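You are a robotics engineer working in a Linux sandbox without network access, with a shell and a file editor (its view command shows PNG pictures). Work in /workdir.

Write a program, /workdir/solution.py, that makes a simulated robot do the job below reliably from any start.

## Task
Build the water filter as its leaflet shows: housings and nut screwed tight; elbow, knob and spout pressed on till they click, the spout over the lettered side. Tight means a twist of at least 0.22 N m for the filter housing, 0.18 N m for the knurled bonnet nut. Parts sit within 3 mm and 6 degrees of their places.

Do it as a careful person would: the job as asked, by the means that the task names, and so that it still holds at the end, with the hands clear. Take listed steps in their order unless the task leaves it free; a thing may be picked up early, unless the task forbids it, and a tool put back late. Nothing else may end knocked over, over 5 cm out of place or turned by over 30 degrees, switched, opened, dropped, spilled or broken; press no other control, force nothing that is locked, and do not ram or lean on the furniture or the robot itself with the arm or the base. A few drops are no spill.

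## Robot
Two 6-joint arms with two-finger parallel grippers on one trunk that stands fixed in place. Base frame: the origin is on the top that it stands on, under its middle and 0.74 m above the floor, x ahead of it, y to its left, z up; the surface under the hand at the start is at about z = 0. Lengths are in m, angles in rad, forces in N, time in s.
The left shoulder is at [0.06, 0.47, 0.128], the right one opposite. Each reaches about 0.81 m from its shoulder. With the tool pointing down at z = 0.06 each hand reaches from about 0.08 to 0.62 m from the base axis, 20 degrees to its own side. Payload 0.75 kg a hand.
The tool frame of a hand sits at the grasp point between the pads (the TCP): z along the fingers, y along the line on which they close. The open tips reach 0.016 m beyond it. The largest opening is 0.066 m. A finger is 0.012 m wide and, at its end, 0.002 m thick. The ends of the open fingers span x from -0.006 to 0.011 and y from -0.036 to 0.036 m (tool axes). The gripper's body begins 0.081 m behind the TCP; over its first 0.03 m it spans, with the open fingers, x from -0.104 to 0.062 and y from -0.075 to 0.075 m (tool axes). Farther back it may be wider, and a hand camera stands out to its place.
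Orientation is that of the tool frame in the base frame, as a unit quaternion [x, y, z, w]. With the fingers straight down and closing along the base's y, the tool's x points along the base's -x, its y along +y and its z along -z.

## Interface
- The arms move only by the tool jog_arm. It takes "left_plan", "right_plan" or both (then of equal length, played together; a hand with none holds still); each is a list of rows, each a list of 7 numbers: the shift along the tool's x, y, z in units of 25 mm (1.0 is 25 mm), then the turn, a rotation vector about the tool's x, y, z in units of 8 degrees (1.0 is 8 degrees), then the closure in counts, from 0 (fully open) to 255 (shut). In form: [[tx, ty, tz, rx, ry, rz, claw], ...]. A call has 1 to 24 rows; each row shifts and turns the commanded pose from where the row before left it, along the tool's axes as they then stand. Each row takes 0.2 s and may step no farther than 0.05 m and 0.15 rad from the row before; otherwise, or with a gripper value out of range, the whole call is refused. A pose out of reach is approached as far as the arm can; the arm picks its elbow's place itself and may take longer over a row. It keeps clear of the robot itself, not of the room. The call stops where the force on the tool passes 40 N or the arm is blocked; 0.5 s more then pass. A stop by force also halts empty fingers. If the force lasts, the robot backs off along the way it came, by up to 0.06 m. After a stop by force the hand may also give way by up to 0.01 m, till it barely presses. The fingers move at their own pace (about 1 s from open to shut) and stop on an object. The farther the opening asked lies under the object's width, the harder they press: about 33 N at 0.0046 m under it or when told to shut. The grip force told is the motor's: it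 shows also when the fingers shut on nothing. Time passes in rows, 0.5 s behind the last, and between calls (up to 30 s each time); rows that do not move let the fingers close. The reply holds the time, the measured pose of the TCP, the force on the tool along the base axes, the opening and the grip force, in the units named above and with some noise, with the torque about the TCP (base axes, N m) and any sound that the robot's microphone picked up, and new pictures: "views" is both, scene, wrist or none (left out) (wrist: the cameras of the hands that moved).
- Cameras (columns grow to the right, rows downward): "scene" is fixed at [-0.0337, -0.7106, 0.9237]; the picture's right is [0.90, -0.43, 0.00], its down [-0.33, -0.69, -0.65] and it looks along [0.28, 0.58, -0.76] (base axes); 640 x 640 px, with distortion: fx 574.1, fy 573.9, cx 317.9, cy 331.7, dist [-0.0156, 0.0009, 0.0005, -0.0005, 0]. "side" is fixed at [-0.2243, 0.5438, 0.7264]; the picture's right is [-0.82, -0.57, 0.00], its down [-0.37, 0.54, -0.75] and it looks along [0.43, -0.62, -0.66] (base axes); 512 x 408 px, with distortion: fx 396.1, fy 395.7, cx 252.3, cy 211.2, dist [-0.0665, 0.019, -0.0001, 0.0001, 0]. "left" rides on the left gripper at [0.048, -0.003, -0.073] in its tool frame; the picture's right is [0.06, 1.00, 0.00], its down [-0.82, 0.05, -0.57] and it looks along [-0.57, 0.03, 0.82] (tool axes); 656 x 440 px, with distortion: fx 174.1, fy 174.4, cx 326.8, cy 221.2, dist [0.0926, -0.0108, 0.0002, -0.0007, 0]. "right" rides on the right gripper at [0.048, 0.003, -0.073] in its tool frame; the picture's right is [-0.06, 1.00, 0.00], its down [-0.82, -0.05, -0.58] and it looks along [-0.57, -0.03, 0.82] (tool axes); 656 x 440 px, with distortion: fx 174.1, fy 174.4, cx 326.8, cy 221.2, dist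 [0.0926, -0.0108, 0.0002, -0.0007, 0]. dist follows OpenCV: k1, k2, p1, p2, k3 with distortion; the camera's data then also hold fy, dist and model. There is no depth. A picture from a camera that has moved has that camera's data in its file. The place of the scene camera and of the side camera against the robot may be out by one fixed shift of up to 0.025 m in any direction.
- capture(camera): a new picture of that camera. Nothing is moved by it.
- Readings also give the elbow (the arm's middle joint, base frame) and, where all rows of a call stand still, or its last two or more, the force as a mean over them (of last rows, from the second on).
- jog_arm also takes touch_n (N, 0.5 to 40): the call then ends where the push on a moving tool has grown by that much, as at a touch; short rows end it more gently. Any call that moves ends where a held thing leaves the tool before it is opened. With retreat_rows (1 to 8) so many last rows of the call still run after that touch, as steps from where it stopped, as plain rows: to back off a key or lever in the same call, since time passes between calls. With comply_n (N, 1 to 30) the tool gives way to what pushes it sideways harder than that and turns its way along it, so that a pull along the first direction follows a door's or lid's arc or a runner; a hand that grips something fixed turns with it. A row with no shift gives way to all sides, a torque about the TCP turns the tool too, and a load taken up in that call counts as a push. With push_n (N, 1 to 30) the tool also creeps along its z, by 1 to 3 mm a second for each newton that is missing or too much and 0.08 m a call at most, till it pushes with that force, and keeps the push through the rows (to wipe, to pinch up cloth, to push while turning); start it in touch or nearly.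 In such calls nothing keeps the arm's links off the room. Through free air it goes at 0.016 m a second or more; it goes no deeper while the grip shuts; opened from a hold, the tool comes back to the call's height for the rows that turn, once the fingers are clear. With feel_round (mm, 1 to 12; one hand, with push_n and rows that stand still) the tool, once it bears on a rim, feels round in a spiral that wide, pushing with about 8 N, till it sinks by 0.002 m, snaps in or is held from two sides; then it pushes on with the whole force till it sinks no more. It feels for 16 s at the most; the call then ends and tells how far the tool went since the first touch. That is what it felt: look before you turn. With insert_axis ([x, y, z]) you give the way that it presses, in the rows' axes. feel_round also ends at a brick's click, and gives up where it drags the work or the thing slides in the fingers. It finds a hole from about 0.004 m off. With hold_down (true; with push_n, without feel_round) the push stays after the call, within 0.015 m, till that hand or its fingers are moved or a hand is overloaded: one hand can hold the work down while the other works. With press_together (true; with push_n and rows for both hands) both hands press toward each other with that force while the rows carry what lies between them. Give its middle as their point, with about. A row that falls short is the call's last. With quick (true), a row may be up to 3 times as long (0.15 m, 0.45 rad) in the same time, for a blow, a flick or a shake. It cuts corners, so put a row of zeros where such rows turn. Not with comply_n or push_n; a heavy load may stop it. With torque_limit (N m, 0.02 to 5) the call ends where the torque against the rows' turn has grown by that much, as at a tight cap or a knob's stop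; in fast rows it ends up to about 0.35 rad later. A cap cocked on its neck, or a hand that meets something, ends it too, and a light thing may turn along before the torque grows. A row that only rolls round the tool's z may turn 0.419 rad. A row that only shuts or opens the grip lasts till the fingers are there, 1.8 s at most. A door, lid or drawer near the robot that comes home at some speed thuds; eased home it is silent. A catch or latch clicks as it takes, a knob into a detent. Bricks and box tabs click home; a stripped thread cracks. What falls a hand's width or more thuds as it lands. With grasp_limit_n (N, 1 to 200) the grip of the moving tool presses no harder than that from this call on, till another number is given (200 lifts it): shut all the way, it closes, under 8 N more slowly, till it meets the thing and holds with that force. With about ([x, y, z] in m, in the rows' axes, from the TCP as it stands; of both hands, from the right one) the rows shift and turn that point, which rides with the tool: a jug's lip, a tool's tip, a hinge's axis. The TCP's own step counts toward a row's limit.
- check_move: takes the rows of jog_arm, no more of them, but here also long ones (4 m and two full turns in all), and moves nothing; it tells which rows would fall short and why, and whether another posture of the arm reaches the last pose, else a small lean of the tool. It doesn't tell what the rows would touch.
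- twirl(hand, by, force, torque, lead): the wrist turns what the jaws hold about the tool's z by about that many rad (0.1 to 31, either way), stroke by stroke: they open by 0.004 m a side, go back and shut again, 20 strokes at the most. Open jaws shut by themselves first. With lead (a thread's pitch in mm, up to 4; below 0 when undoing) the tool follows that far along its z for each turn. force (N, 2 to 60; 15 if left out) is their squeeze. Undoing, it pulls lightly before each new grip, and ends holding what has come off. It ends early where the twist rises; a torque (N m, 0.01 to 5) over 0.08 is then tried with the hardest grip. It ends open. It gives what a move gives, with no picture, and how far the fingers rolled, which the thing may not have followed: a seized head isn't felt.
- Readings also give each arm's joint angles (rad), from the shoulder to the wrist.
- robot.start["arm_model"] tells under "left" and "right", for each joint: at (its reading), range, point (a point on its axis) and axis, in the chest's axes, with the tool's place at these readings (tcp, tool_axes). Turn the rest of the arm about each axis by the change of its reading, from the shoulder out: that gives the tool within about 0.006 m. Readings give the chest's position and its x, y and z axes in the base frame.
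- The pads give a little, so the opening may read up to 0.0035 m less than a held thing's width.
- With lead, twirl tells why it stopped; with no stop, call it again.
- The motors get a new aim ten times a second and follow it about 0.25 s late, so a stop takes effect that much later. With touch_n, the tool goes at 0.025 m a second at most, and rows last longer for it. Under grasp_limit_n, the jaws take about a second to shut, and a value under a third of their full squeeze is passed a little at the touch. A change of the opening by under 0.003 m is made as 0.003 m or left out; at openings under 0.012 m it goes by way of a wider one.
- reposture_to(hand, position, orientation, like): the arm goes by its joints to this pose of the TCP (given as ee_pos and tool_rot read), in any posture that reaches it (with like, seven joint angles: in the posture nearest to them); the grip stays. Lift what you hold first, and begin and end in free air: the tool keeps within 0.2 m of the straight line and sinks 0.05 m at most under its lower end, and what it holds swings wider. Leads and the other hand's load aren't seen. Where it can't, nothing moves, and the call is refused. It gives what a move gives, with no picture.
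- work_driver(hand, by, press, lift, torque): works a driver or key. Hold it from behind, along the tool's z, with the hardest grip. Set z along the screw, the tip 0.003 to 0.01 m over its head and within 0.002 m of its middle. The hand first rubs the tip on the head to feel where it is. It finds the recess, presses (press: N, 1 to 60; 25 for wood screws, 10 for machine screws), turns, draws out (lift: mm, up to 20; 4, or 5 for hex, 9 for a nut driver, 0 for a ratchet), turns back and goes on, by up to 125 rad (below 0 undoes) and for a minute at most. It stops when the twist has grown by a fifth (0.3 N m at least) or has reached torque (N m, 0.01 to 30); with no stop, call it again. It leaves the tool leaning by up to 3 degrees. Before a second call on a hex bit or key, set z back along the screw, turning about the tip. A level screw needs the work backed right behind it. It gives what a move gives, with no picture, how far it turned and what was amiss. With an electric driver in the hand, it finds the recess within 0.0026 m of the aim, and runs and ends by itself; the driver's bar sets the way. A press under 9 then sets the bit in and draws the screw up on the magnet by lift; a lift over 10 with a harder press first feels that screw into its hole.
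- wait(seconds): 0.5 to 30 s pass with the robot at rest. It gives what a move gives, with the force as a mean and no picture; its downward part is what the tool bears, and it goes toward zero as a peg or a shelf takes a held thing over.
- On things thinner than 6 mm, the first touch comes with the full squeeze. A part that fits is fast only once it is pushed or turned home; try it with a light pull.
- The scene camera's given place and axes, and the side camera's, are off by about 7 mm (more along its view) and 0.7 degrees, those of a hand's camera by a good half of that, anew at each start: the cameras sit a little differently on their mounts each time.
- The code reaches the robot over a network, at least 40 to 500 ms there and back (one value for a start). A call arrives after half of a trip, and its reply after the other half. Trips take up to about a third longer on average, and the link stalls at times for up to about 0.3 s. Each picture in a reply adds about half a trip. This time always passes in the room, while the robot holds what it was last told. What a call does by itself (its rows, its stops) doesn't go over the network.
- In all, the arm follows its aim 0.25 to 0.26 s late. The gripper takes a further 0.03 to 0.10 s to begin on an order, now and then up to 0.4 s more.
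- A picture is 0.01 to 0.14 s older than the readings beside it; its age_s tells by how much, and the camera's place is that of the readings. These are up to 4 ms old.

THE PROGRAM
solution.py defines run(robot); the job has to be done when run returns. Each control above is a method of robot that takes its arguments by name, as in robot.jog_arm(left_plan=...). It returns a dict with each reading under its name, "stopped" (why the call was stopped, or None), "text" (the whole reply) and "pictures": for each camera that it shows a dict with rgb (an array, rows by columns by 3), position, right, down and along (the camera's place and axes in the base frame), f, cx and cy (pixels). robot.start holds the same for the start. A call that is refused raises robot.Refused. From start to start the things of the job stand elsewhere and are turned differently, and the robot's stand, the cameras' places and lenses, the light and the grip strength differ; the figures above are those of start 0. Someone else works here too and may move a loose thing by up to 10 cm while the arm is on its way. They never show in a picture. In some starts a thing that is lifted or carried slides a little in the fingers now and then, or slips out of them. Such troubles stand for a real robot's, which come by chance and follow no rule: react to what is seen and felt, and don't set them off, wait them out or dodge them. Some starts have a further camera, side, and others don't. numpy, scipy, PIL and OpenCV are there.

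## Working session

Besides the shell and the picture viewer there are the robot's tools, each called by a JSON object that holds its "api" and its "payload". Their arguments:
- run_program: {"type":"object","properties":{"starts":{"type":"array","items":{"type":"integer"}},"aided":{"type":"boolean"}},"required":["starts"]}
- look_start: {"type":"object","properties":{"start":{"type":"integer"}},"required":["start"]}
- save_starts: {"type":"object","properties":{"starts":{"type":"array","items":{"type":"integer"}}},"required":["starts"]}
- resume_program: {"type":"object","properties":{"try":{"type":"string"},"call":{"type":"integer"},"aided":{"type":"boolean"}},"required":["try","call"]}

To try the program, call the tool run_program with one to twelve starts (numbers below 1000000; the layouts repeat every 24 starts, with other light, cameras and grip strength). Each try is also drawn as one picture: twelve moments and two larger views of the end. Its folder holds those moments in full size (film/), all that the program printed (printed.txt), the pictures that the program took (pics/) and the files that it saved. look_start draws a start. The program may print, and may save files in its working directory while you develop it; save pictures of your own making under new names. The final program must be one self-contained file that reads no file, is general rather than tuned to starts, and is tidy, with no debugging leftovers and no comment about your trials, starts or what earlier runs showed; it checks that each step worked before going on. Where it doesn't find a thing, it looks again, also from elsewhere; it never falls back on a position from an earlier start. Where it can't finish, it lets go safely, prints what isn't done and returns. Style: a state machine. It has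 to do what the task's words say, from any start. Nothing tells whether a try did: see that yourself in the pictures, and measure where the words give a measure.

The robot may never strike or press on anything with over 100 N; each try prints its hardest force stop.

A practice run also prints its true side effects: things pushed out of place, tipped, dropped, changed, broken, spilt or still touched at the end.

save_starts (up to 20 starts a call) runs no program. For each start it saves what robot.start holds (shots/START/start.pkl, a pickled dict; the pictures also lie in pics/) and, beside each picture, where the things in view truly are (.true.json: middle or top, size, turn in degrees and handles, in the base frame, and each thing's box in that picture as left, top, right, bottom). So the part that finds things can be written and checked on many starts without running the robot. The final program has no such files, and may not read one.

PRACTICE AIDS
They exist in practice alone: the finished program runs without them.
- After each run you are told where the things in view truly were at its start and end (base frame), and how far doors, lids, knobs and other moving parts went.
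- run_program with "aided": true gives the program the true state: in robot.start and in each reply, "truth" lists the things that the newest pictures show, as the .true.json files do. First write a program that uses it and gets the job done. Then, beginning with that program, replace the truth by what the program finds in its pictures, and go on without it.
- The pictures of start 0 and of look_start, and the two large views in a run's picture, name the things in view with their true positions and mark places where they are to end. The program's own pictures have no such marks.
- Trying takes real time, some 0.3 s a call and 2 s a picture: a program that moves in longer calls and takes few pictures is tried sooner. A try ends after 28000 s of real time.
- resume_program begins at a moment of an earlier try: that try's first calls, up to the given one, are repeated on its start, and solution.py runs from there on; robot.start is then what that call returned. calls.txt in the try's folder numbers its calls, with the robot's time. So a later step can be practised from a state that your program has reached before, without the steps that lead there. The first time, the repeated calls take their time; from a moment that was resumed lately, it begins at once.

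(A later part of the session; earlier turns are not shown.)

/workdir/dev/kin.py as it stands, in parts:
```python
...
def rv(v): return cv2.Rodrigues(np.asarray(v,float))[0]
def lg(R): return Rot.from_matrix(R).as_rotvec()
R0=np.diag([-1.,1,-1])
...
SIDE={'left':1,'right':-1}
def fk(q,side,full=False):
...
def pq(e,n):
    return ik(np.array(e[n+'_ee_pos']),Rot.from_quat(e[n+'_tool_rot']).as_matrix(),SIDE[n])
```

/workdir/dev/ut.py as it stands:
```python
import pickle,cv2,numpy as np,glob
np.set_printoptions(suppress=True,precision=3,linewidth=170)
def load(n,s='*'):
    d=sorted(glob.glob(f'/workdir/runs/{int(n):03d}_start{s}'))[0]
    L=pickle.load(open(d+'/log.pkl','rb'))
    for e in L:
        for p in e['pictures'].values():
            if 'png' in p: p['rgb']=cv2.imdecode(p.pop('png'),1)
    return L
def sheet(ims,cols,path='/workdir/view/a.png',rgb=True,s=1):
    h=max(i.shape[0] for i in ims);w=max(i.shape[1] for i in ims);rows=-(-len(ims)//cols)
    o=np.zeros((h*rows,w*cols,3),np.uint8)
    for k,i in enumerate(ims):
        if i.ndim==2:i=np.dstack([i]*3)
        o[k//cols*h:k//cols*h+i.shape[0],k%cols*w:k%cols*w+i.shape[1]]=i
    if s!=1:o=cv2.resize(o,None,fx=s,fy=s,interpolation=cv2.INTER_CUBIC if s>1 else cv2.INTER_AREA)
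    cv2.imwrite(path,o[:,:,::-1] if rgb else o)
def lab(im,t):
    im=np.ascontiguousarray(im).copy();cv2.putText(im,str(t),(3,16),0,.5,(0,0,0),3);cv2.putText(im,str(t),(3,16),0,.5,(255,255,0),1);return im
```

View /workdir/view/a.png

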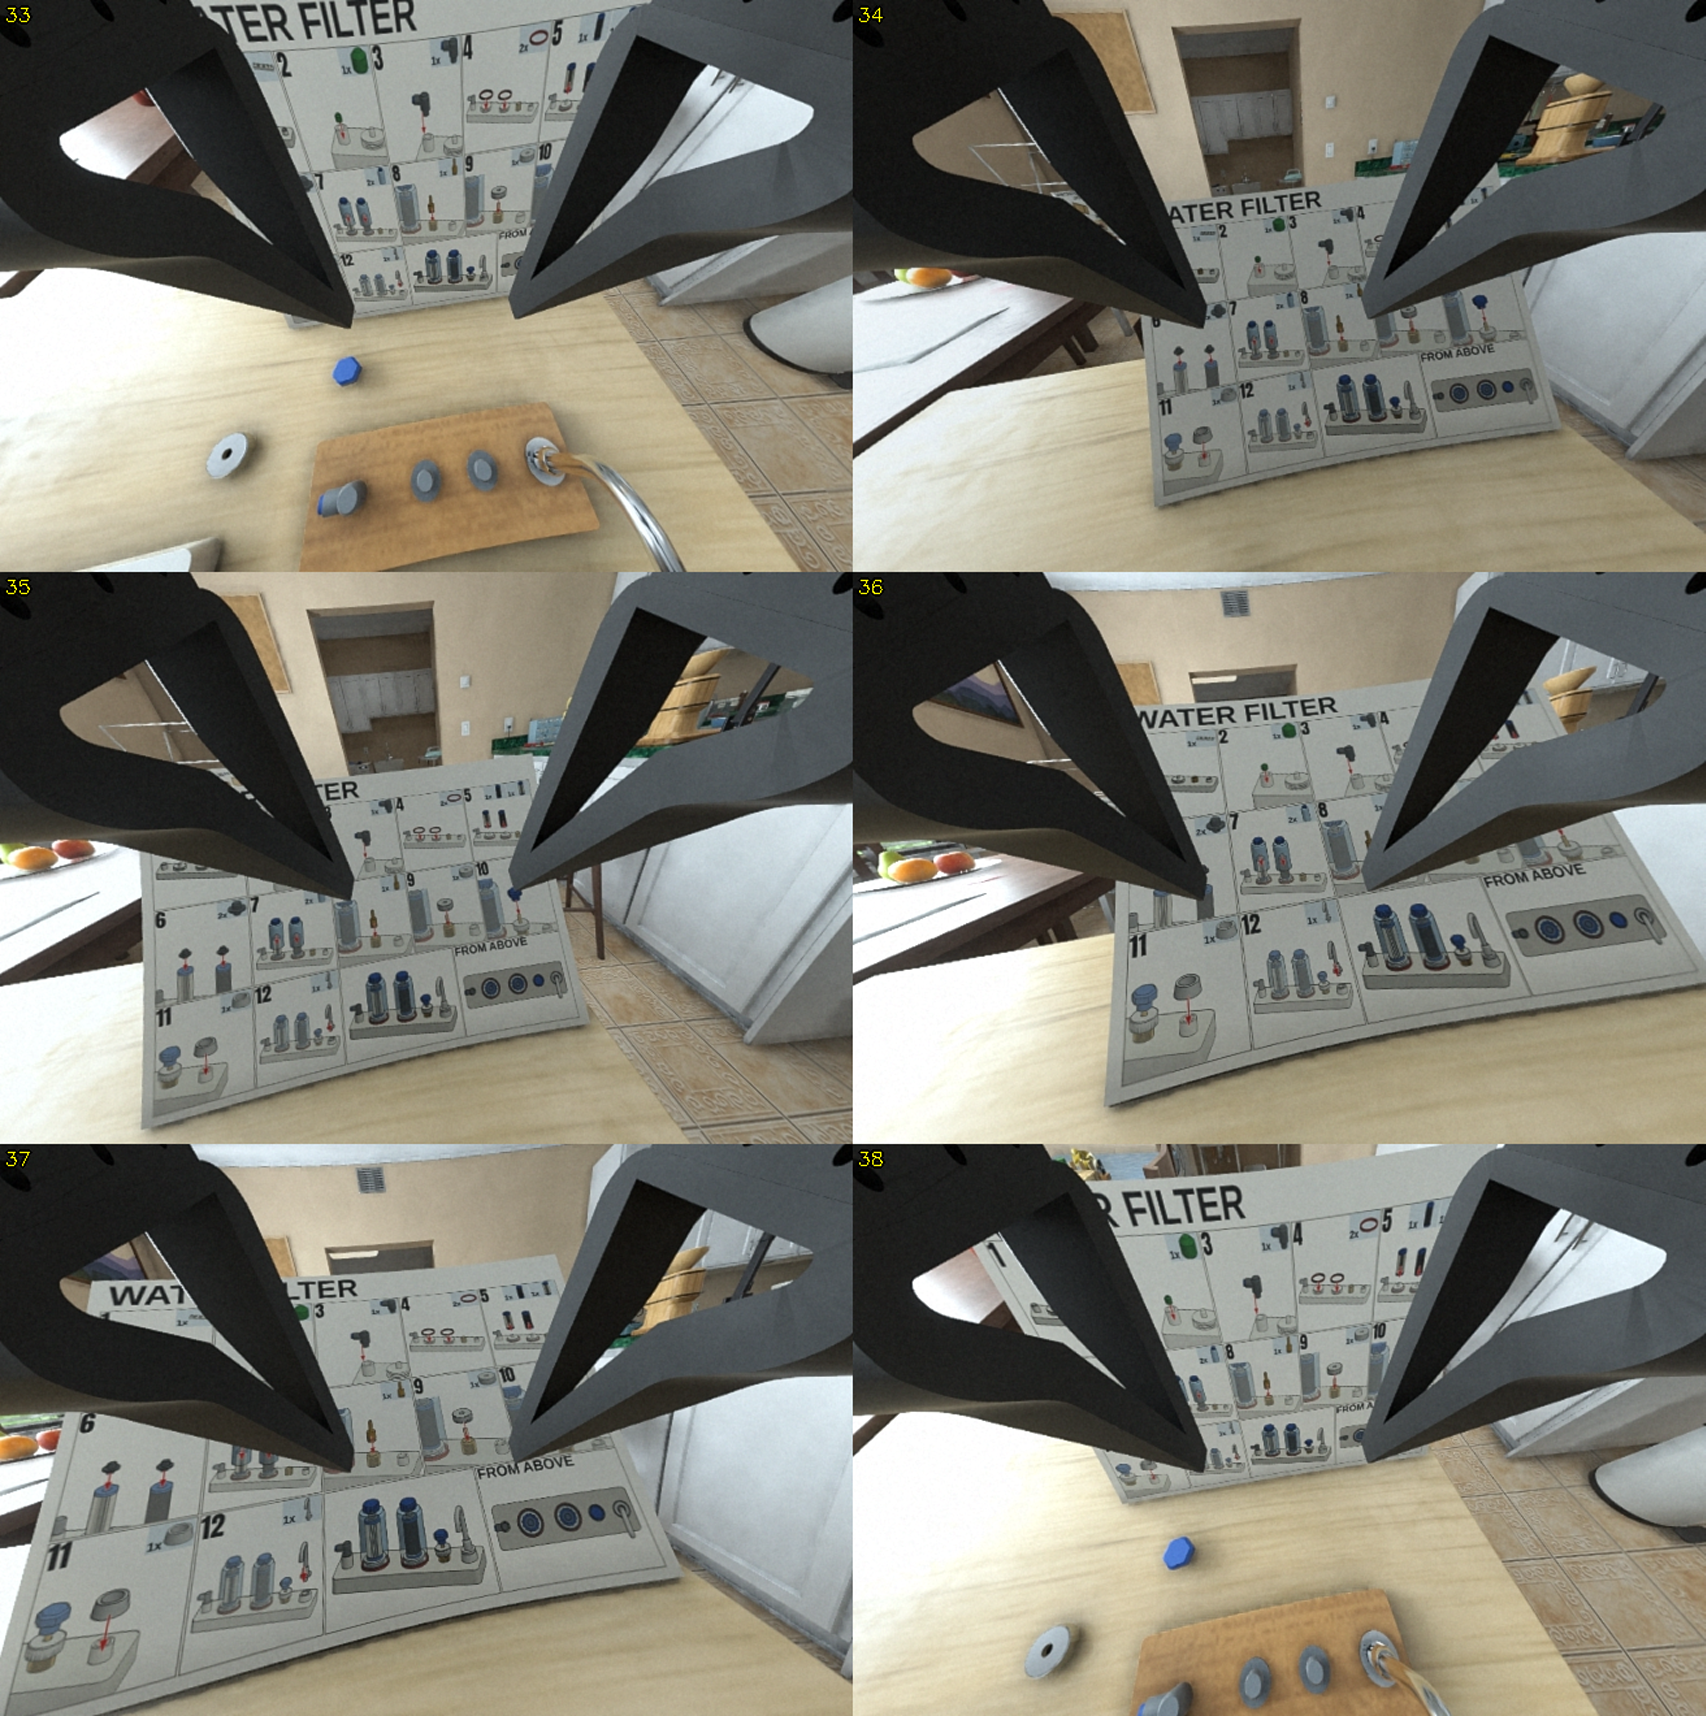

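```bash
cd /workdir/dev; cat > cam0.py <<'E'
from ut import *; from kin import *
class Cam:
    def __init__(s,p):
        s.rgb=p['rgb'];s.p=np.array(p['position'],float);U,_,V=np.linalg.svd(np.c_[p['right'],p['down'],p['along']]);s.R=U@V
        s.f=np.array([p['f'],p['fy']]);s.c=np.array([p['cx'],p['cy']]);s.d=np.array(p['dist'])
    def pix(s,C):
        x=C[...,:2]/np.maximum(C[...,2:],1e-6);r2=np.minimum((x*x).sum(-1),6);k1,k2,p1,p2,k3=s.d;a,b=x[...,0],x[...,1]
        g=1+r2*(k1+r2*(k2+r2*k3))
        return np.stack([a*g+2*p1*a*b+p2*(r2+2*a*a),b*g+p1*(r2+2*b*b)+2*p2*a*b],-1)*s.f+s.c
    def proj(s,P): return s.pix((np.asarray(P)-s.p)@s.R)
    def ray(s,uv):
        K=np.array([[s.f[0],0,s.c[0]],[0,s.f[1],s.c[1]],[0,0,1]])
        x=cv2.undistortPointsIter(np.array(uv,float).reshape(-1,1,2),K,s.d,None,None,(3,50,1e-8)).reshape(-1,2)
        return np.c_[x,np.ones(len(x))]
    def plane(s,o,ex,ey,w,h,res):
        u,v=np.meshgrid((np.arange(w)-w//2)*res,(np.arange(h)-h//2)*res)
        m=s.proj(np.array(o)+u[...,None]*ex+v[...,None]*ey).astype(np.float32)
        return cv2.remap(s.rgb,m,None,cv2.INTER_CUBIC)
E
python3 -c "
from cam0 import *
ims=[]
for st in (0,24,48):
  L=load(5,st)
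  for i in (2,13,32,58):
    c=Cam(list(L[i]['pictures'].values())[0]);im=c.plane([.171,-.049,.028],-Y,-X,440,200,.001)
    cv2.rectangle(im,(220-155,100-45),(220+155,145),(255,0,0));ims.append(lab(im,(st,i)))
sheet(ims,4)
"
```

```text
(no output)
```

View /workdir/view/a.png

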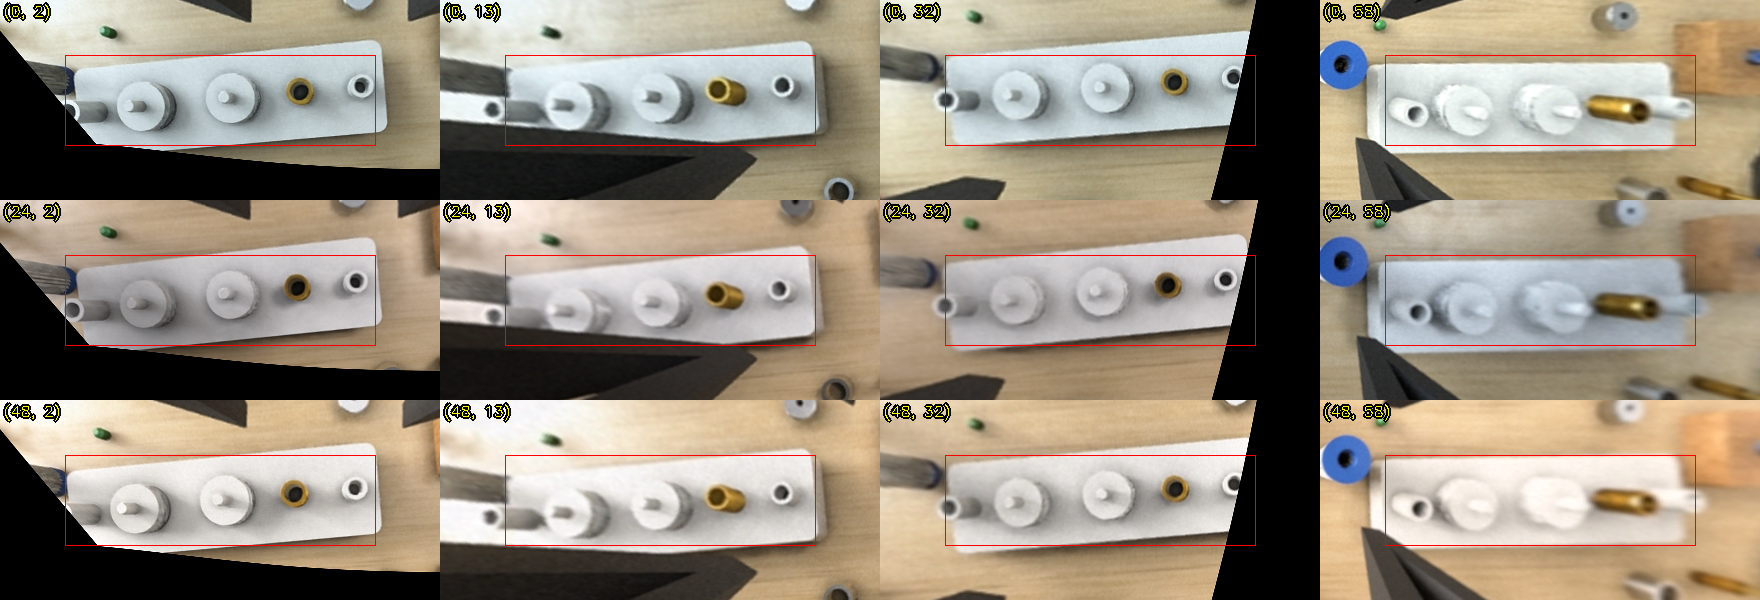

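```bash
cd /workdir/dev; cat > ef.py <<'E'
from cam0 import *
from scipy.ndimage import map_coordinates
class Lathe:
    def __init__(s,prof,at=(0,0,0),R=np.eye(3)):
        s.pr=np.array(prof,float)*1e-3;s.o=np.array(at,float)*1e-3;s.R=R
    def edges(s,eye,spec=None):
        e=(eye-s.o)@s.R;P=[];T=[];N=[];I=[];pr=s.pr
        d=np.diff(pr,axis=0);nn=np.c_[d[:,1],-d[:,0]]/np.linalg.norm(d,axis=1)[:,None]
        for i,(r,z) in enumerate(pr):
            if r<1e-4:continue
            n=nn[max(i-1,0)]+nn[min(i,len(nn)-1)];n=n/np.linalg.norm(n)
            if i==0:n=np.array([.7,.7])
            a=np.linspace(0,2*np.pi,24,endpoint=False);c,sn=np.cos(a),np.sin(a);o=np.ones_like(a)
            P.append(np.c_[r*c,r*sn,z*o]);T.append(np.c_[-sn,c,0*o]);N.append(np.c_[n[0]*c,n[0]*sn,n[1]*o]);I.append(o*i)
        for i,n in enumerate(nn):
            if n[0]<.9:continue
            k=np.clip((pr[i]@n-e[2]*n[1])/(n[0]*np.hypot(*e[:2])),-1,1)
            for sg in(-1,1):
                a=np.arctan2(e[1],e[0])+sg*np.arccos(k);u=np.linspace(.15,.85,5)[:,None];m=pr[i]+u*d[i];M=np.array([[np.cos(a),np.sin(a),0],[0,0,1]])
                P.append(m@M);T.append(np.tile(d[i]@M/np.linalg.norm(d[i]),(5,1)));N.append(np.tile(n@M*(1 if k<.95 else -1),(5,1)));I.append(np.full(5,50+i))
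        P,T,N,I=map(np.concatenate,(P,T,N,I))
        return P@s.R.T+s.o,T@s.R.T,N@s.R.T,I
    def hides(s,P,eye):
        P=(P-s.o)@s.R;D=(eye-s.o)@s.R-P;out=np.zeros(len(P),bool)
        with np.errstate(all='ignore'):
          for (r0,z0),(r1,z1) in zip(s.pr,s.pr[1:]):
            if abs(z1-z0)<1e-7:
                t=(z0-P[:,2])/D[:,2];r=np.hypot(*(P[:,:2]+t[:,None]*D[:,:2]).T);out|=(t>0)&(t<1)&((r-r0)*(r-r1)<0)
            else:
                k=(r1-r0)/(z1-z0);r=r0+k*(P[:,2]-z0);dr=k*D[:,2]
                a=(D[:,:2]**2).sum(1)-dr*dr;b=(P[:,:2]*D[:,:2]).sum(1)-r*dr;c=(P[:,:2]**2).sum(1)-r*r;q=np.sqrt(b*b-a*c)
                for t in((-b-q)/a,(-b+q)/a):
                    z=P[:,2]+t*D[:,2];out|=(t>0)&(t<1)&((z-z0)*(z-z1)<0)
        return out
class Slab:
    def __init__(s,a,b,r,z0,z1): s.a,s.b,s.r,s.z0,s.z1=np.array([a,b,r,z0,z1])*1e-3
    def edges(s,eye):
        P=[];N=[];I=[]
        for k in range(4):
            n=np.round([np.cos(k*np.pi/2),np.sin(k*np.pi/2)]);t=np.array([-n[1],n[0]]);d,h=(s.a,s.b) if k%2==0 else(s.b,s.a)
            for u in np.linspace(-1,1,14 if k%2==0 else 44):P.append(n*d+t*u*(h-s.r));N.append(n);I.append(k)
            for a in(.4,.785,1.17):
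                m=n*np.cos(a)+t*np.sin(a);P.append(n*(d-s.r)+t*(h-s.r)+m*s.r);N.append(m);I.append(4)
        P,N,I=map(np.array,(P,N,I));o=np.ones(len(P));T=np.c_[-N[:,1],N[:,0],0*o]
        return np.r_[np.c_[P,o*s.z1],np.c_[P,o*s.z0]],np.r_[T,T],np.r_[np.c_[N,o],np.c_[N,o]]*.7,np.r_[I,I+10]
    def hides(s,P,eye):
        D=eye-P
        with np.errstate(all='ignore'):
            a=([-s.a,-s.b,s.z0]-P)/D;b=([s.a,s.b,s.z1]-P)/D
        return np.maximum(np.minimum(a,b).max(1),0)<np.maximum(a,b).min(1)
def visible(solids,eye):
    E=[s.edges(eye) for s in solids]
    P,T,N=[np.concatenate([e[k] for e in E]) for k in range(3)];I=np.concatenate([e[3]+100*k for k,e in enumerate(E)])
    Q=P+N*3e-4;ok=np.ones(len(P),bool)
    for s in solids: ok[ok]=~s.hides(Q[ok],eye)
    return P,T,I,ok
def prep(c):
    lab_=cv2.cvtColor(c.rgb.astype(np.float32)/255,cv2.COLOR_RGB2Lab)*np.float32([1,1.5,1.5]);c.lab=cv2.GaussianBlur(lab_,(0,0),.6)
def tensor(c,sig,tau=2.):
    l=cv2.GaussianBlur(c.lab,(0,0),.7);gx=cv2.Sobel(l,-1,1,0)/8;gy=cv2.Sobel(l,-1,0,1)/8
    a,b,d=(gx*gx).sum(2),(gx*gy).sum(2),(gy*gy).sum(2);w=c.free/(a+d+tau*tau)
    return cv2.GaussianBlur(np.dstack([(a-d)*w,2*b*w]),(0,0),sig)
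def normals(c,P,T):
    uv=c.proj(P);t=(c.proj(P+T*1e-4)-uv);t/=np.linalg.norm(t,axis=1)[:,None]+1e-12
    ok=((P-c.p)@c.R[:,2]>.02)&(uv>4).all(1)&(uv<[651,435]).all(1)
    k=np.clip(np.round(uv).astype(int),0,[655,439]);ok&=c.free[k[:,1],k[:,0]]>0
    return uv,np.c_[-t[:,1],t[:,0]],ok
def search(c,uv,n,R):
    s=np.arange(-R-1,R+1.01,.5);t=np.c_[n[:,1],-n[:,0]]
    pr=sum(cv2.remap(c.lab,(uv[:,None]+s[None,:,None]*n[:,None]+k*t[:,None]).astype(np.float32),None,cv2.INTER_CUBIC,borderMode=cv2.BORDER_REPLICATE) for k in(-1.2,0,1.2))/3
    g=np.linalg.norm(pr[:,2:]-pr[:,:-2],axis=2);s=s[2:-2];a,b,d=g[:,:-2],g[:,1:-1],g[:,2:]
    pk=(b>=a)&(b>d)&(b>.8);pos=s+.25*(a-d)/np.minimum(a-2*b+d,-1e-6)
    sc=np.where(pk,b/(b+4)*np.exp(-.5*(s/(R*.5))**2),0);j=sc.argmax(1);i=np.arange(len(j));st=np.where(sc[i,j]>0,b[i,j],0)
    return np.where(st>0,pos[i,j],0),st
def draw(c,uv,ok,s=2,col=(255,0,0)):
    im=cv2.resize(c.rgb,None,fx=s,fy=s,interpolation=cv2.INTER_CUBIC)
    for u in uv[ok]:cv2.circle(im,tuple(np.round((u+.5)*s*16-8).astype(int)),16,col,-1,cv2.LINE_AA,4)
    return im
def freemask(cams):
    m=np.percentile(np.array([c.rgb.max(2) for c in cams]),60,axis=0)<118
    m=cv2.morphologyEx(m.astype(np.uint8),cv2.MORPH_OPEN,np.ones((3,3)));m[:150]=0
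    return (1-cv2.dilate(m,np.ones((7,7)))).astype(np.float32)
G0=dict(top=28,cr=9,xi=-130,x1=-75,x2=5,xv=70,xs=128,rb=22.5,zb=40,rs=5,zs=54,ri=11,hi=6.8,zi=56,rv=12,hv=8.5,zv=52,ro=11,ho=6.5,zo=46)
def base(g):
    t=g['top'];S=[Slab(155,45,g['cr'],0,t)]
    for k in('x1','x2'):S.append(Lathe([(g['rb'],t),(g['rb'],g['zb']),(g['rs'],g['zb']),(g['rs'],g['zs']),(0,g['zs'])],(g[k],0,0)))
    for k,x in(('i','xi'),('v','xv'),('o','xs')):S.append(Lathe([(g['r'+k],t),(g['r'+k],g['z'+k]),(g['h'+k],g['z'+k]),(0,g['z'+k])],(g[x],0,0)))
    return S
E
cat > c1.py <<'E'
from ef import *
import sys
BR=rv(Z*np.radians(-89));BP=np.array([.171,-.049,0])
def cams(st,run=5):
    L=load(run,st);out=[]
    for n in('right','left'):
        cs=[]
        for i,e in enumerate(L):
            if e['tag']=='pic' and n in e['pictures']:
                c=Cam(e['pictures'][n]);c.i=i;c.n=n;c.st=st;c.q=pq(e,n);c.e={k:v for k,v in e.items() if k!='pictures'};c.p0=c.p.copy();c.R0=c.R.copy();c.p=(c.p-BP)@BR;c.R=BR.T@c.R;cs.append(c)
        f=freemask(cs)
        for c in cs:c.free=f
        out+=cs
    return out
def coarse(c,S):
    P,T,I,ok=visible(S,c.p);uv,n,o2=normals(c,P,T);P=P[ok];n=n[ok];I=I[ok];M=tensor(c,2.5);w=np.c_[n[:,0]**2-n[:,1]**2,2*n[:,0]*n[:,1]]*np.where(I<100,.6,1)[:,None]
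    g=np.array([(x,y,0) for x in np.arange(-.03,.031,.003) for y in np.arange(-.03,.031,.003)]);best=(-1,)
    for a in np.radians(np.arange(-7,7.1,1.75)):
      for dz in(-.012,0,.012):
        Q=P@rv(Z*a).T+[0,0,dz];sc=(cv2.remap(M,c.proj(Q[None]+g[:,None]).astype(np.float32),None,cv2.INTER_LINEAR)*w).sum((1,2));j=sc.argmax()
        if sc[j]>best[0]:best=(sc[j],a,g[j]+[0,0,dz])
    R=rv(Z*best[1]);c.p=(c.p-best[2])@R;c.R=R.T@c.R
def jac(c,P,n):
    G=np.stack([((c.proj(P+d*1e-5)-c.proj(P))*n).sum(1)/1e-5 for d in np.eye(3)],1)
    return G,-np.c_[G,np.cross(P-c.p,G)]
def refine(c,S,Rs=(8,6,4,4,3,2,2)):
    for R in Rs:
        P,T,I,ok=visible(S,c.p);uv,n,o2=normals(c,P,T);ok&=o2;c.ok=ok;c.uv=uv
        if ok.sum()<30:c.inl=0;c.sd=np.ones(6)*99;return
        d,st=search(c,uv[ok],n[ok],R);G,J=jac(c,P[ok],n[ok]);x=np.zeros(6)
        for it in range(5):
            r=d-J@x;w=st**2/(st**2+4)/(1+(r/(R*.25))**2)**2/.5**2;H=J.T@(J*w[:,None]);x=np.linalg.solve(H+np.diag([1/.003**2]*3+[1/.02**2]*3),J.T@(w*d))
        c.p=c.p+x[:3];c.R=rv(x[3:])@c.R
    c.inl=((abs(r)<.7)&(st>0)).mean();c.H=H;c.sd=np.sqrt(np.diag(np.linalg.inv(H+np.eye(6))))*1e3;c.fit=(G,J,d-J@x,w,I[ok],st)
if __name__=='__main__':
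    C=[c for c in cams(0)+cams(24) if not 33<=c.i<=38];g=dict(G0)
    for c in C:prep(c);coarse(c,base(g));refine(c,base(g))
    for it in range(7):
        A=0;b=0;k=0
        for c in C:
            if c.inl<.4 or c.sd[:3].max()>1.5:continue
            k+=1;G,J,r,w,I,st=c.fit;pts=lambda g:np.concatenate([s.edges(c.p)[0] for s in base(g)])[c.ok];P0=pts(g)
            K=np.stack([((pts({**g,n:g[n]+.01})-P0)*G).sum(1)/.01 for n in g],1)
            K=K-J@np.linalg.solve(c.H,J.T@(K*w[:,None]));A=A+K.T@(K*w[:,None]);b=b+K.T@(w*r)
        x=np.linalg.solve(A+np.eye(len(g)),b)*1.5
        for n,v in zip(g,x):g[n]=round(float(g[n]+v),2)
        for c in C:refine(c,base(g),(5,4,3) if it<4 else (3,2))
    print(k,g);print([(c.i,round(float(c.inl),2)) for c in C if c.st==0])
    sheet([lab(draw(c,c.uv,c.ok)[:560],c.i) for c in C if c.st==0 and c.i in(2,4,9,42,45,43)],2,s=.75)
E
time python3 c1.py
```

```text
98 {'top': 26.88, 'cr': 10.74, 'xi': -131.16, 'x1': -74.57, 'x2': 8.57, 'xv': 74.2, 'xs': 129.99, 'rb': 23.12, 'zb': 40.33, 'rs': 5.09, 'zs': 52.56, 'ri': 10.79, 'hi': 6.66, 'zi': 53.81, 'rv': 11.5, 'hv': 7.9, 'zv': 48.93, 'ro': 10.47, 'ho': 6.7, 'zo': 43.23}
[(2, 0.72), (3, 0.9), (4, 0.77), (5, 0.65), (6, 0.76), (8, 0.87), (9, 0.72), (10, 0.72), (11, 0.61), (12, 0.65), (13, 0.83), (14, 0.82), (15, 0.88), (16, 0.81), (17, 0.82), (18, 0.82), (19, 0.74), (20, 0.75), (21, 0.74), (22, 0.82), (23, 0.78), (24, 0.7), (25, 0.75), (26, 0.72), (27, 0.78), (28, 0.58), (29, 0.82), (30, 0.59), (31, 0.71), (32, 0.8), (39, 0.53), (40, 0.77), (41, 0.69), (42, 0.65), (43, 0.7), (44, 0.64), (45, 0.7), (46, 0.72), (48, 0.68), (49, 0.72), (50, 0.69), (51, 0.69), (52, 0.73), (53, 0.73), (54, 0.7), (55, 0.67), (56, 0.68), (57, 0.72), (58, 0.62), (59, 0.79), (60, 0.76), (61, 0.68), (62, 0.72), (63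, 0.52), (64, 0.64), (65, 0.39), (66, 0.71), (67, 0.71)]
real	2m33.859s
user	2m35.793s
sys	0m3.305s
```

View /workdir/view/a.png

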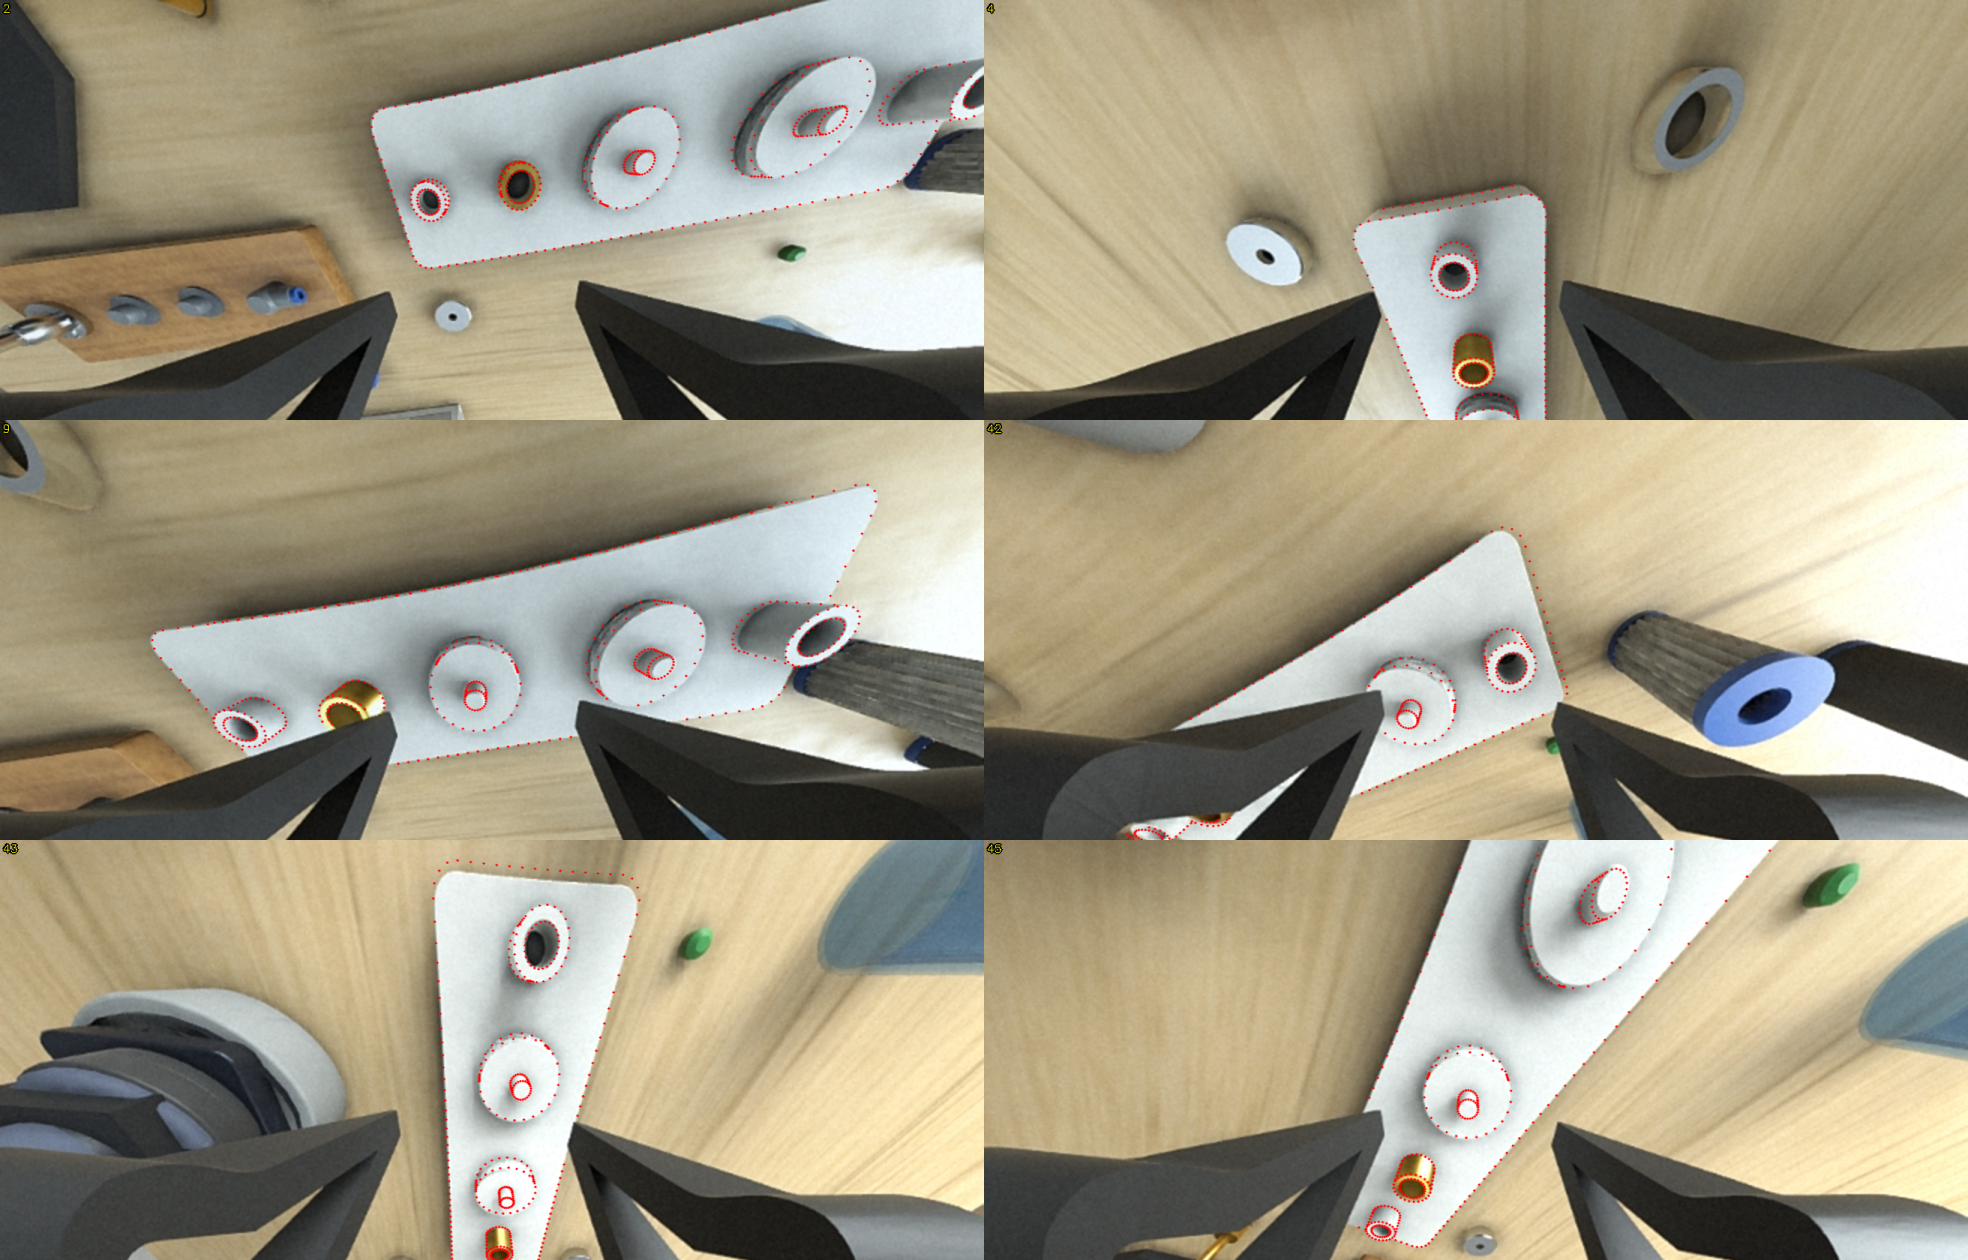

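```bash
cd /workdir/dev; export OMP_NUM_THREADS=1 OPENBLAS_NUM_THREADS=1; sed -i "s/^G0=.*/G0=dict(top=28,cr=10,xi=-134,x1=-76.5,x2=7.5,xv=73.5,xs=130,rb=23.3,zb=42,rs=5,zs=54,ri=11,hi=6.8,zi=56,rv=11.6,hv=8,zv=50.5,ro=10.6,ho=6.8,zo=44.5)/" ef.py; sed -i "s/(5,4,3) if it<4 else (3,2)/(8,5,4) if it<4 else (3,2)/; s/range(7):/range(9):/" c1.py; time python3 c1.py
```

```text
104 {'top': 27.07, 'cr': 10.71, 'xi': -133.84, 'x1': -76.09, 'x2': 8.8, 'xv': 74.05, 'xs': 129.88, 'rb': 23.02, 'zb': 41.1, 'rs': 5.1, 'zs': 53.1, 'ri': 11.0, 'hi': 6.54, 'zi': 51.3, 'rv': 11.47, 'hv': 7.87, 'zv': 49.18, 'ro': 10.51, 'ho': 6.71, 'zo': 43.33}
[(2, 0.8), (3, 0.89), (4, 0.86), (5, 0.67), (6, 0.82), (8, 0.89), (9, 0.71), (10, 0.82), (11, 0.82), (12, 0.78), (13, 0.89), (14, 0.89), (15, 0.9), (16, 0.91), (17, 0.88), (18, 0.83), (19, 0.78), (20, 0.76), (21, 0.84), (22, 0.85), (23, 0.84), (24, 0.81), (25, 0.81), (26, 0.84), (27, 0.83), (28, 0.84), (29, 0.88), (30, 0.76), (31, 0.79), (32, 0.84), (39, 0.47), (40, 0.78), (41, 0.78), (42, 0.8), (43, 0.75), (44, 0.73), (45, 0.76), (46, 0.75), (48, 0.77), (49, 0.79), (50, 0.77), (51, 0.84), (52, 0.8), (53, 0.75), (54, 0.73), (55, 0.73), (56, 0.74), (57, 0.82), (58, 0.78), (59, 0.85), (60, 0.79), (61, 0.76), (62, 0.74), (63, 0.81), (64, 0.66), (65, 0.78), (66, 0.81), (67, 0.85)]
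real	2m34.700s
user	2m36.306s
sys	0m3.136s
```

```bash
cd /workdir/dev; export OMP_NUM_THREADS=1 OPENBLAS_NUM_THREADS=1; sed -i "s/^G0=.*/G0=dict(top=30,cr=10.5,xi=-134,x1=-76,x2=9,xv=74,xs=130,rb=23,zb=44,rs=5.1,zs=56,ri=11,hi=6.55,zi=54,rv=11.5,hv=7.9,zv=52,ro=10.5,ho=6.7,zo=46)/; s/g\['cr'\],0,t/g['cr'],3,t/" ef.py; cat > c2.py <<'E'
from c1 import *
for st in map(int,sys.argv[1:]):
    C=[c for c in cams(st)];o=[]
    for c in C:
        if 33<=c.i<=38:continue
        prep(c);coarse(c,base(G0));refine(c,base(G0))
        if c.inl>.6:
            B=np.kron(np.eye(2),BR);o.append(dict(i=c.i,n=c.n,q=c.q,e=c.e,p=BR@c.p+BP,R=BR@c.R,H=B@c.H@B.T,p0=c.p0,R0=c.R0,inl=c.inl,sd=c.sd))
    pickle.dump(o,open(f'poses{st}.pkl','wb'))
E
python3 c2.py 0 24 & python3 c2.py 48 72; wait; cat > c3.py <<'E'
from cam0 import *
from scipy.optimize import least_squares
np.set_printoptions(precision=1)
def mount(side):
    U,_,V=np.linalg.svd(np.c_[[.06*side,.998,0],[-.817,.049*side,-.575],[-.574,.0345*side,.818]]);return np.array([.047,-.0027*side,-.0735]),U@V
def grav(q,side):
    p,R,J,pts=fk(q,side,True);ms=[(.9,(pts[1]+pts[2])/2,1),(.8,(pts[2]+pts[3])/2,2),(1.,pts[3]+R[:,2]*.09-R[:,0]*.01,5)]
    return np.array([sum(np.cross(c-pts[j],-Z*m*9.8)@J[3:,j] for m,c,k in ms if k>=j) for j in range(6)])
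def model(x,o):
    side=SIDE[o['n']];q=o['q'];tg=o['tg']
    p,R=fk(q+x[:6]+x[12:18]*tg+x[24:30]*(q-o['qm'])+x[30:36]*o['dir'],side);mp,mR=mount(side)
    p,R=p+R@(mp+x[6:9]),R@rv(x[9:12])@mR
    W=rv(x[21:24]);c=np.array([.06,.47*side,0]);return W@(p-c)+c+x[18:21],W@R
import sys
for st in(0,24,48,72):
  O=pickle.load(open(f'poses{st}.pkl','rb'))
  for n in('right','left'):
    D=[o for o in O if o['n']==n];prev=D[0]['q']
    for o in D:
        o['tg']=grav(o['q'],SIDE[n]);o['qm']=np.mean([a['q'] for a in D],0);o['dir']=np.clip((o['q']-prev)/.02,-1,1);prev=o['q']
        o['W']=np.linalg.cholesky(np.linalg.inv(4*np.linalg.inv(o['H'])+np.diag([.0005**2]*3+[.002**2]*3))).T
    def err(x):return np.array([np.r_[p-o['p'],lg(R@o['R'].T)] for o in D for p,R in[model(x,o)]])
    for name,sg in(('off',(0,0,0,0)),('flex',(1,0,0,0)),('+stand',(1,1,0,0)),('+gain',(1,0,1,0)),('+play',(1,0,0,1)),('all',(1,1,1,1))):
        S=np.r_[[.05]*6,[.008]*3,[.008]*3,np.array([0,.01,.01,.03,.03,.03])*sg[0],[.0005,.0005,.0005,0,0,.005]+np.array([.01]*6)*sg[1],[.02*sg[2]]*6,[.01*sg[3]]*6];k=S>0
        def X_(u):x=np.zeros(len(S));x[k]=u*S[k];return x
        r=least_squares(lambda u:np.r_[np.concatenate([o['W']@e for o,e in zip(D,err(X_(u)))]),u],np.zeros(k.sum()),loss='soft_l1',f_scale=2,max_nfev=12);x=X_(r.x)
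        good=[o['sd'][:3].max()<.5 for o in D]
        print(st,n,name,'cost %.0f'%r.cost,err(x)[good].std(0)*1e3,(x[k]*1e3) if name in sys.argv else '')
E
python3 c3.py off all | tr -s ' '
```

```text
0 right off cost 61 [0.6 0.8 0.4 5.2 3.3 1.4] [-10. -13.5 7. 24.4 -5.5 55.6 0.8 2.1 5.2 -9.5 1.3 1.2 -1.8 0.2 -0.2 -0.1]
0 right flex cost 59 [0.6 0.8 0.4 5.1 3.3 1.4] 
0 right +stand cost 40 [0.6 0.8 0.4 4.9 3.3 1.2] 
0 right +gain cost 57 [0.6 0.8 0.4 4.9 3.3 1.5] 
0 right +play cost 57 [0.6 0.8 0.4 5.1 3.4 1.4] 
0 right all cost 38 [0.5 0.7 0.4 4.6 3.3 1.1] [-12. -15.2 14.9 21.1 -2.2 54.1 0.8 1.9 3.8 -8.2 2. 1.1 0.2 -1.9 -0.8 -1.7 9.5 -3.7 2.3 -2.9 5.1 4.3 -1.1 2.1 0.2 -2.8 0. -1.1
 0.3 0.1 0.1 0.2 -0.1 0.2 0.1]
0 left off cost 146 [0.4 0.2 0.2 1.2 2.1 1.3] [-18.6 -2.7 -1.8 28.8 -16.5 -37.8 1.8 1.8 -3. 1.1 -7.6 -1. 0. -0.4 0.1 -0.2]
0 left flex cost 145 [0.3 0.3 0.3 1.1 2. 1.3] 
0 left +stand cost 141 [0.3 0.2 0.2 1.1 1.5 1.3] 
0 left +gain cost 144 [0.3 0.3 0.3 1.1 2.1 1.2] 
0 left +play cost 144 [0.3 0.3 0.3 0.9 2. 1.2] 
0 left all cost 140 [0.3 0.2 0.2 1. 1.4 1.2] [-17.4 -14.4 22.6 29.7 -18.6 -38.1 1.7 1.6 -3.1 0. -8.2 -1. 0.4 -4. 9.6 7.4 -18.2 0.1 -1.8 0. 2.2 3.8 -1.5 0.6 0.3 -0.1 8.5 2.2
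 -0.1 -0.1 -0.4 -0.6 -0.3 -0.6 -0.1]
24 right off cost 56 [1.1 0.6 0.9 3.6 7.6 1.3] [-12.1 -12.1 5.7 24.7 -6.1 65.9 4.2 0.3 -2.6 -0.4 7.7 1.4 -2.7 0. -0.3 -0.1]
24 right flex cost 55 [1.1 0.6 0.9 3.5 7.4 1.4] 
24 right +stand cost 40 [1. 0.5 0.9 3.5 7.3 1.3] 
24 right +gain cost 54 [1. 0.6 0.9 3.5 7.3 1.4] 
24 right +play cost 54 [1.1 0.6 0.9 3.6 7.4 1.4] 
24 right all cost 38 [1. 0.5 0.9 3.5 7.3 1.2] [-12.6 -12.6 8.5 22.4 -3.5 65.5 4.1 0.2 -3.4 0.6 8.2 1.4 -0.1 -0.4 4.8 -1.6 5. -3.7 1.8 -2.2 4.6 3.3 -1.1 1.6 1.8 -2.2 2.7 -2.1
 -0.2 -0. 0.2 0.2 0.1 0.1 0. ]
24 left off cost 40 [0.8 0.4 0.6 1.1 4.9 1.1] [-17.6 -2.8 -5.6 29. -12.6 -31.9 -0.7 -0.5 1.1 -3.3 -1.9 -0.8 -0.4 -0.4 -0.5 -0.2]
24 left flex cost 35 [0.8 0.5 0.5 1.5 4.9 1.1] 
24 left +stand cost 28 [0.7 0.3 0.5 1.3 4.1 1.2] 
24 left +gain cost 33 [0.7 0.4 0.5 1.5 4.8 1. ] 
24 left +play cost 35 [0.8 0.5 0.5 1.4 4.9 1.1] 
24 left all cost 25 [0.6 0.3 0.5 1.4 4.1 1. ] [-16. -10.7 -8. 29.7 -11. -31.7 -0.5 -0.6 1.3 -4.7 -2.7 -0.7 -1.4 2. -1. -1.6 -0.9 -0.9 -1.2 -1.5 8.8 5.4 -1.4 -0. 7.8 -3.8 -6.1 -4.3
 0.4 0.1 0.1 -0. 0.6 -0.1 0.1]
48 right off cost 43 [0.5 0.5 0.4 2. 2.6 0.9] [-12. -11.1 4.3 24.2 -5.3 52. -0.5 -1. 4.4 1.9 -0.7 1.2 -3. -0.2 -0.3 -0.1]
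48 right flex cost 42 [0.5 0.5 0.4 2. 2.6 0.9] 
48 right +stand cost 25 [0.5 0.5 0.3 2.1 2.6 0.8] 
48 right +gain cost 41 [0.5 0.5 0.4 2. 2.6 0.9] 
48 right +play cost 42 [0.5 0.5 0.4 2. 2.6 1. ] 
48 right all cost 24 [0.4 0.5 0.3 2.1 2.6 0.8] [-12.5 -11.6 8.8 21.4 -2.6 51.7 -0.5 -1.1 3.6 2.8 0.1 1.2 0.1 -1.1 -3.2 -1.9 0.3 -4.2 1.4 -2.2 4.5 3.7 -1.1 1.5 0.3 -2.2 -4.1 -2.1
 0.1 -0. 0. -0.1 0. -0.1 -0. ]
48 left off cost 42 [0.7 0.5 0.4 1.7 4.5 1.1] [-17.8 -3. -4.7 28.5 -13.4 -28.5 2.1 -3.1 -2.9 -0.9 0.1 -0.6 -0.4 -0.4 -0.5 -0.2]
48 left flex cost 37 [0.7 0.6 0.3 2. 4.4 1. ] 
48 left +stand cost 29 [0.6 0.5 0.3 1.3 3.9 1. ] 
48 left +gain cost 33 [0.7 0.5 0.4 1.9 4.3 1.3] 
48 left +play cost 37 [0.7 0.6 0.3 2. 4.4 1. ] 
48 left all cost 25 [0.6 0.5 0.3 1.4 3.9 1.2] [-15.9 -19.5 -2.5 29.1 -10.5 -28. 2.4 -3.1 -3.6 -2.8 -0.4 -0.6 -0.3 0.9 0. -4.9 1.4 -0.9 -1.6 -3.4 8.6 5.7 -1.4 -1.2 0.3 -5.6 -5.1 -4.9
 -0.4 0.2 0. 0.2 1.1 0.2 0.2]
72 right off cost 39 [0.4 0.5 0.4 2.2 2.3 1.7] [-11.4 -11. 4.6 23.8 -5.8 59.5 -3.7 1.4 5.1 4.6 -0.1 1.2 -2.9 -0.1 -0.3 -0.1]
72 right flex cost 38 [0.4 0.4 0.4 2.1 2.3 1.7] 
72 right +stand cost 23 [0.5 0.4 0.3 2. 2.3 1.6] 
72 right +gain cost 37 [0.4 0.4 0.4 2.2 2.3 1.7] 
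72 right +play cost 36 [0.4 0.4 0.4 2.1 2.3 1.7] 
72 right all cost 20 [0.4 0.4 0.3 2. 2.3 1.4] [-11.9 -3.8 5.1 21.1 -6. 59. -3.7 1.2 5.2 5. 0.6 1.2 -0.8 0.2 -4.7 1.3 2.8 -4. 1.4 -0.3 5.6 2.2 -1.1 1.2 3.8 -2.5 -4.2 -1.
 0.4 0.2 0.3 0.1 -0.9 -0.2 0. ]
72 left off cost 53 [0.5 0.5 0.5 1.3 3.8 1.7] [-17.5 -2.6 -5.3 28.5 -12.8 -37.3 -2.8 -0.9 11.5 -1. -1.5 -0.8 -0.4 -0.4 -0.6 -0.2]
72 left flex cost 48 [0.6 0.6 0.4 1.6 3.6 1.7] 
72 left +stand cost 39 [0.5 0.4 0.4 1.1 2.9 1.8] 
72 left +gain cost 45 [0.5 0.6 0.4 1.6 3.6 1.7] 
72 left +play cost 47 [0.6 0.6 0.3 1.4 3.6 1.7] 
72 left all cost 35 [0.4 0.4 0.4 1. 2.8 1.7] [-15.6 -17. -7.3 29.4 -10.1 -36.8 -2.7 -0.9 11.1 -3. -2.7 -0.8 -0.5 2. 5.8 -3.9 -10.6 -1.2 -1.7 -2.5 8.1 6.8 -1.4 0.7 1.5 -4.7 -1.5 -5.1
 0.3 -0.1 0.4 0.2 0.9 0.4 0.1]
```

```bash
cd /workdir/dev; python3 -c "
from ut import *
L=load(5,0)
P=lambda i:list(L[i]['pictures'].values())[0]['rgb']
g=lambda im:(255*(im/255.)**.6).astype(np.uint8)
sheet([lab(g(P(i)),i) for i in (72,76,69)]+[lab(P(i),i) for i in (24,25,26,28,64,55)],3,s=1)
"
```

```text
(no output)
```

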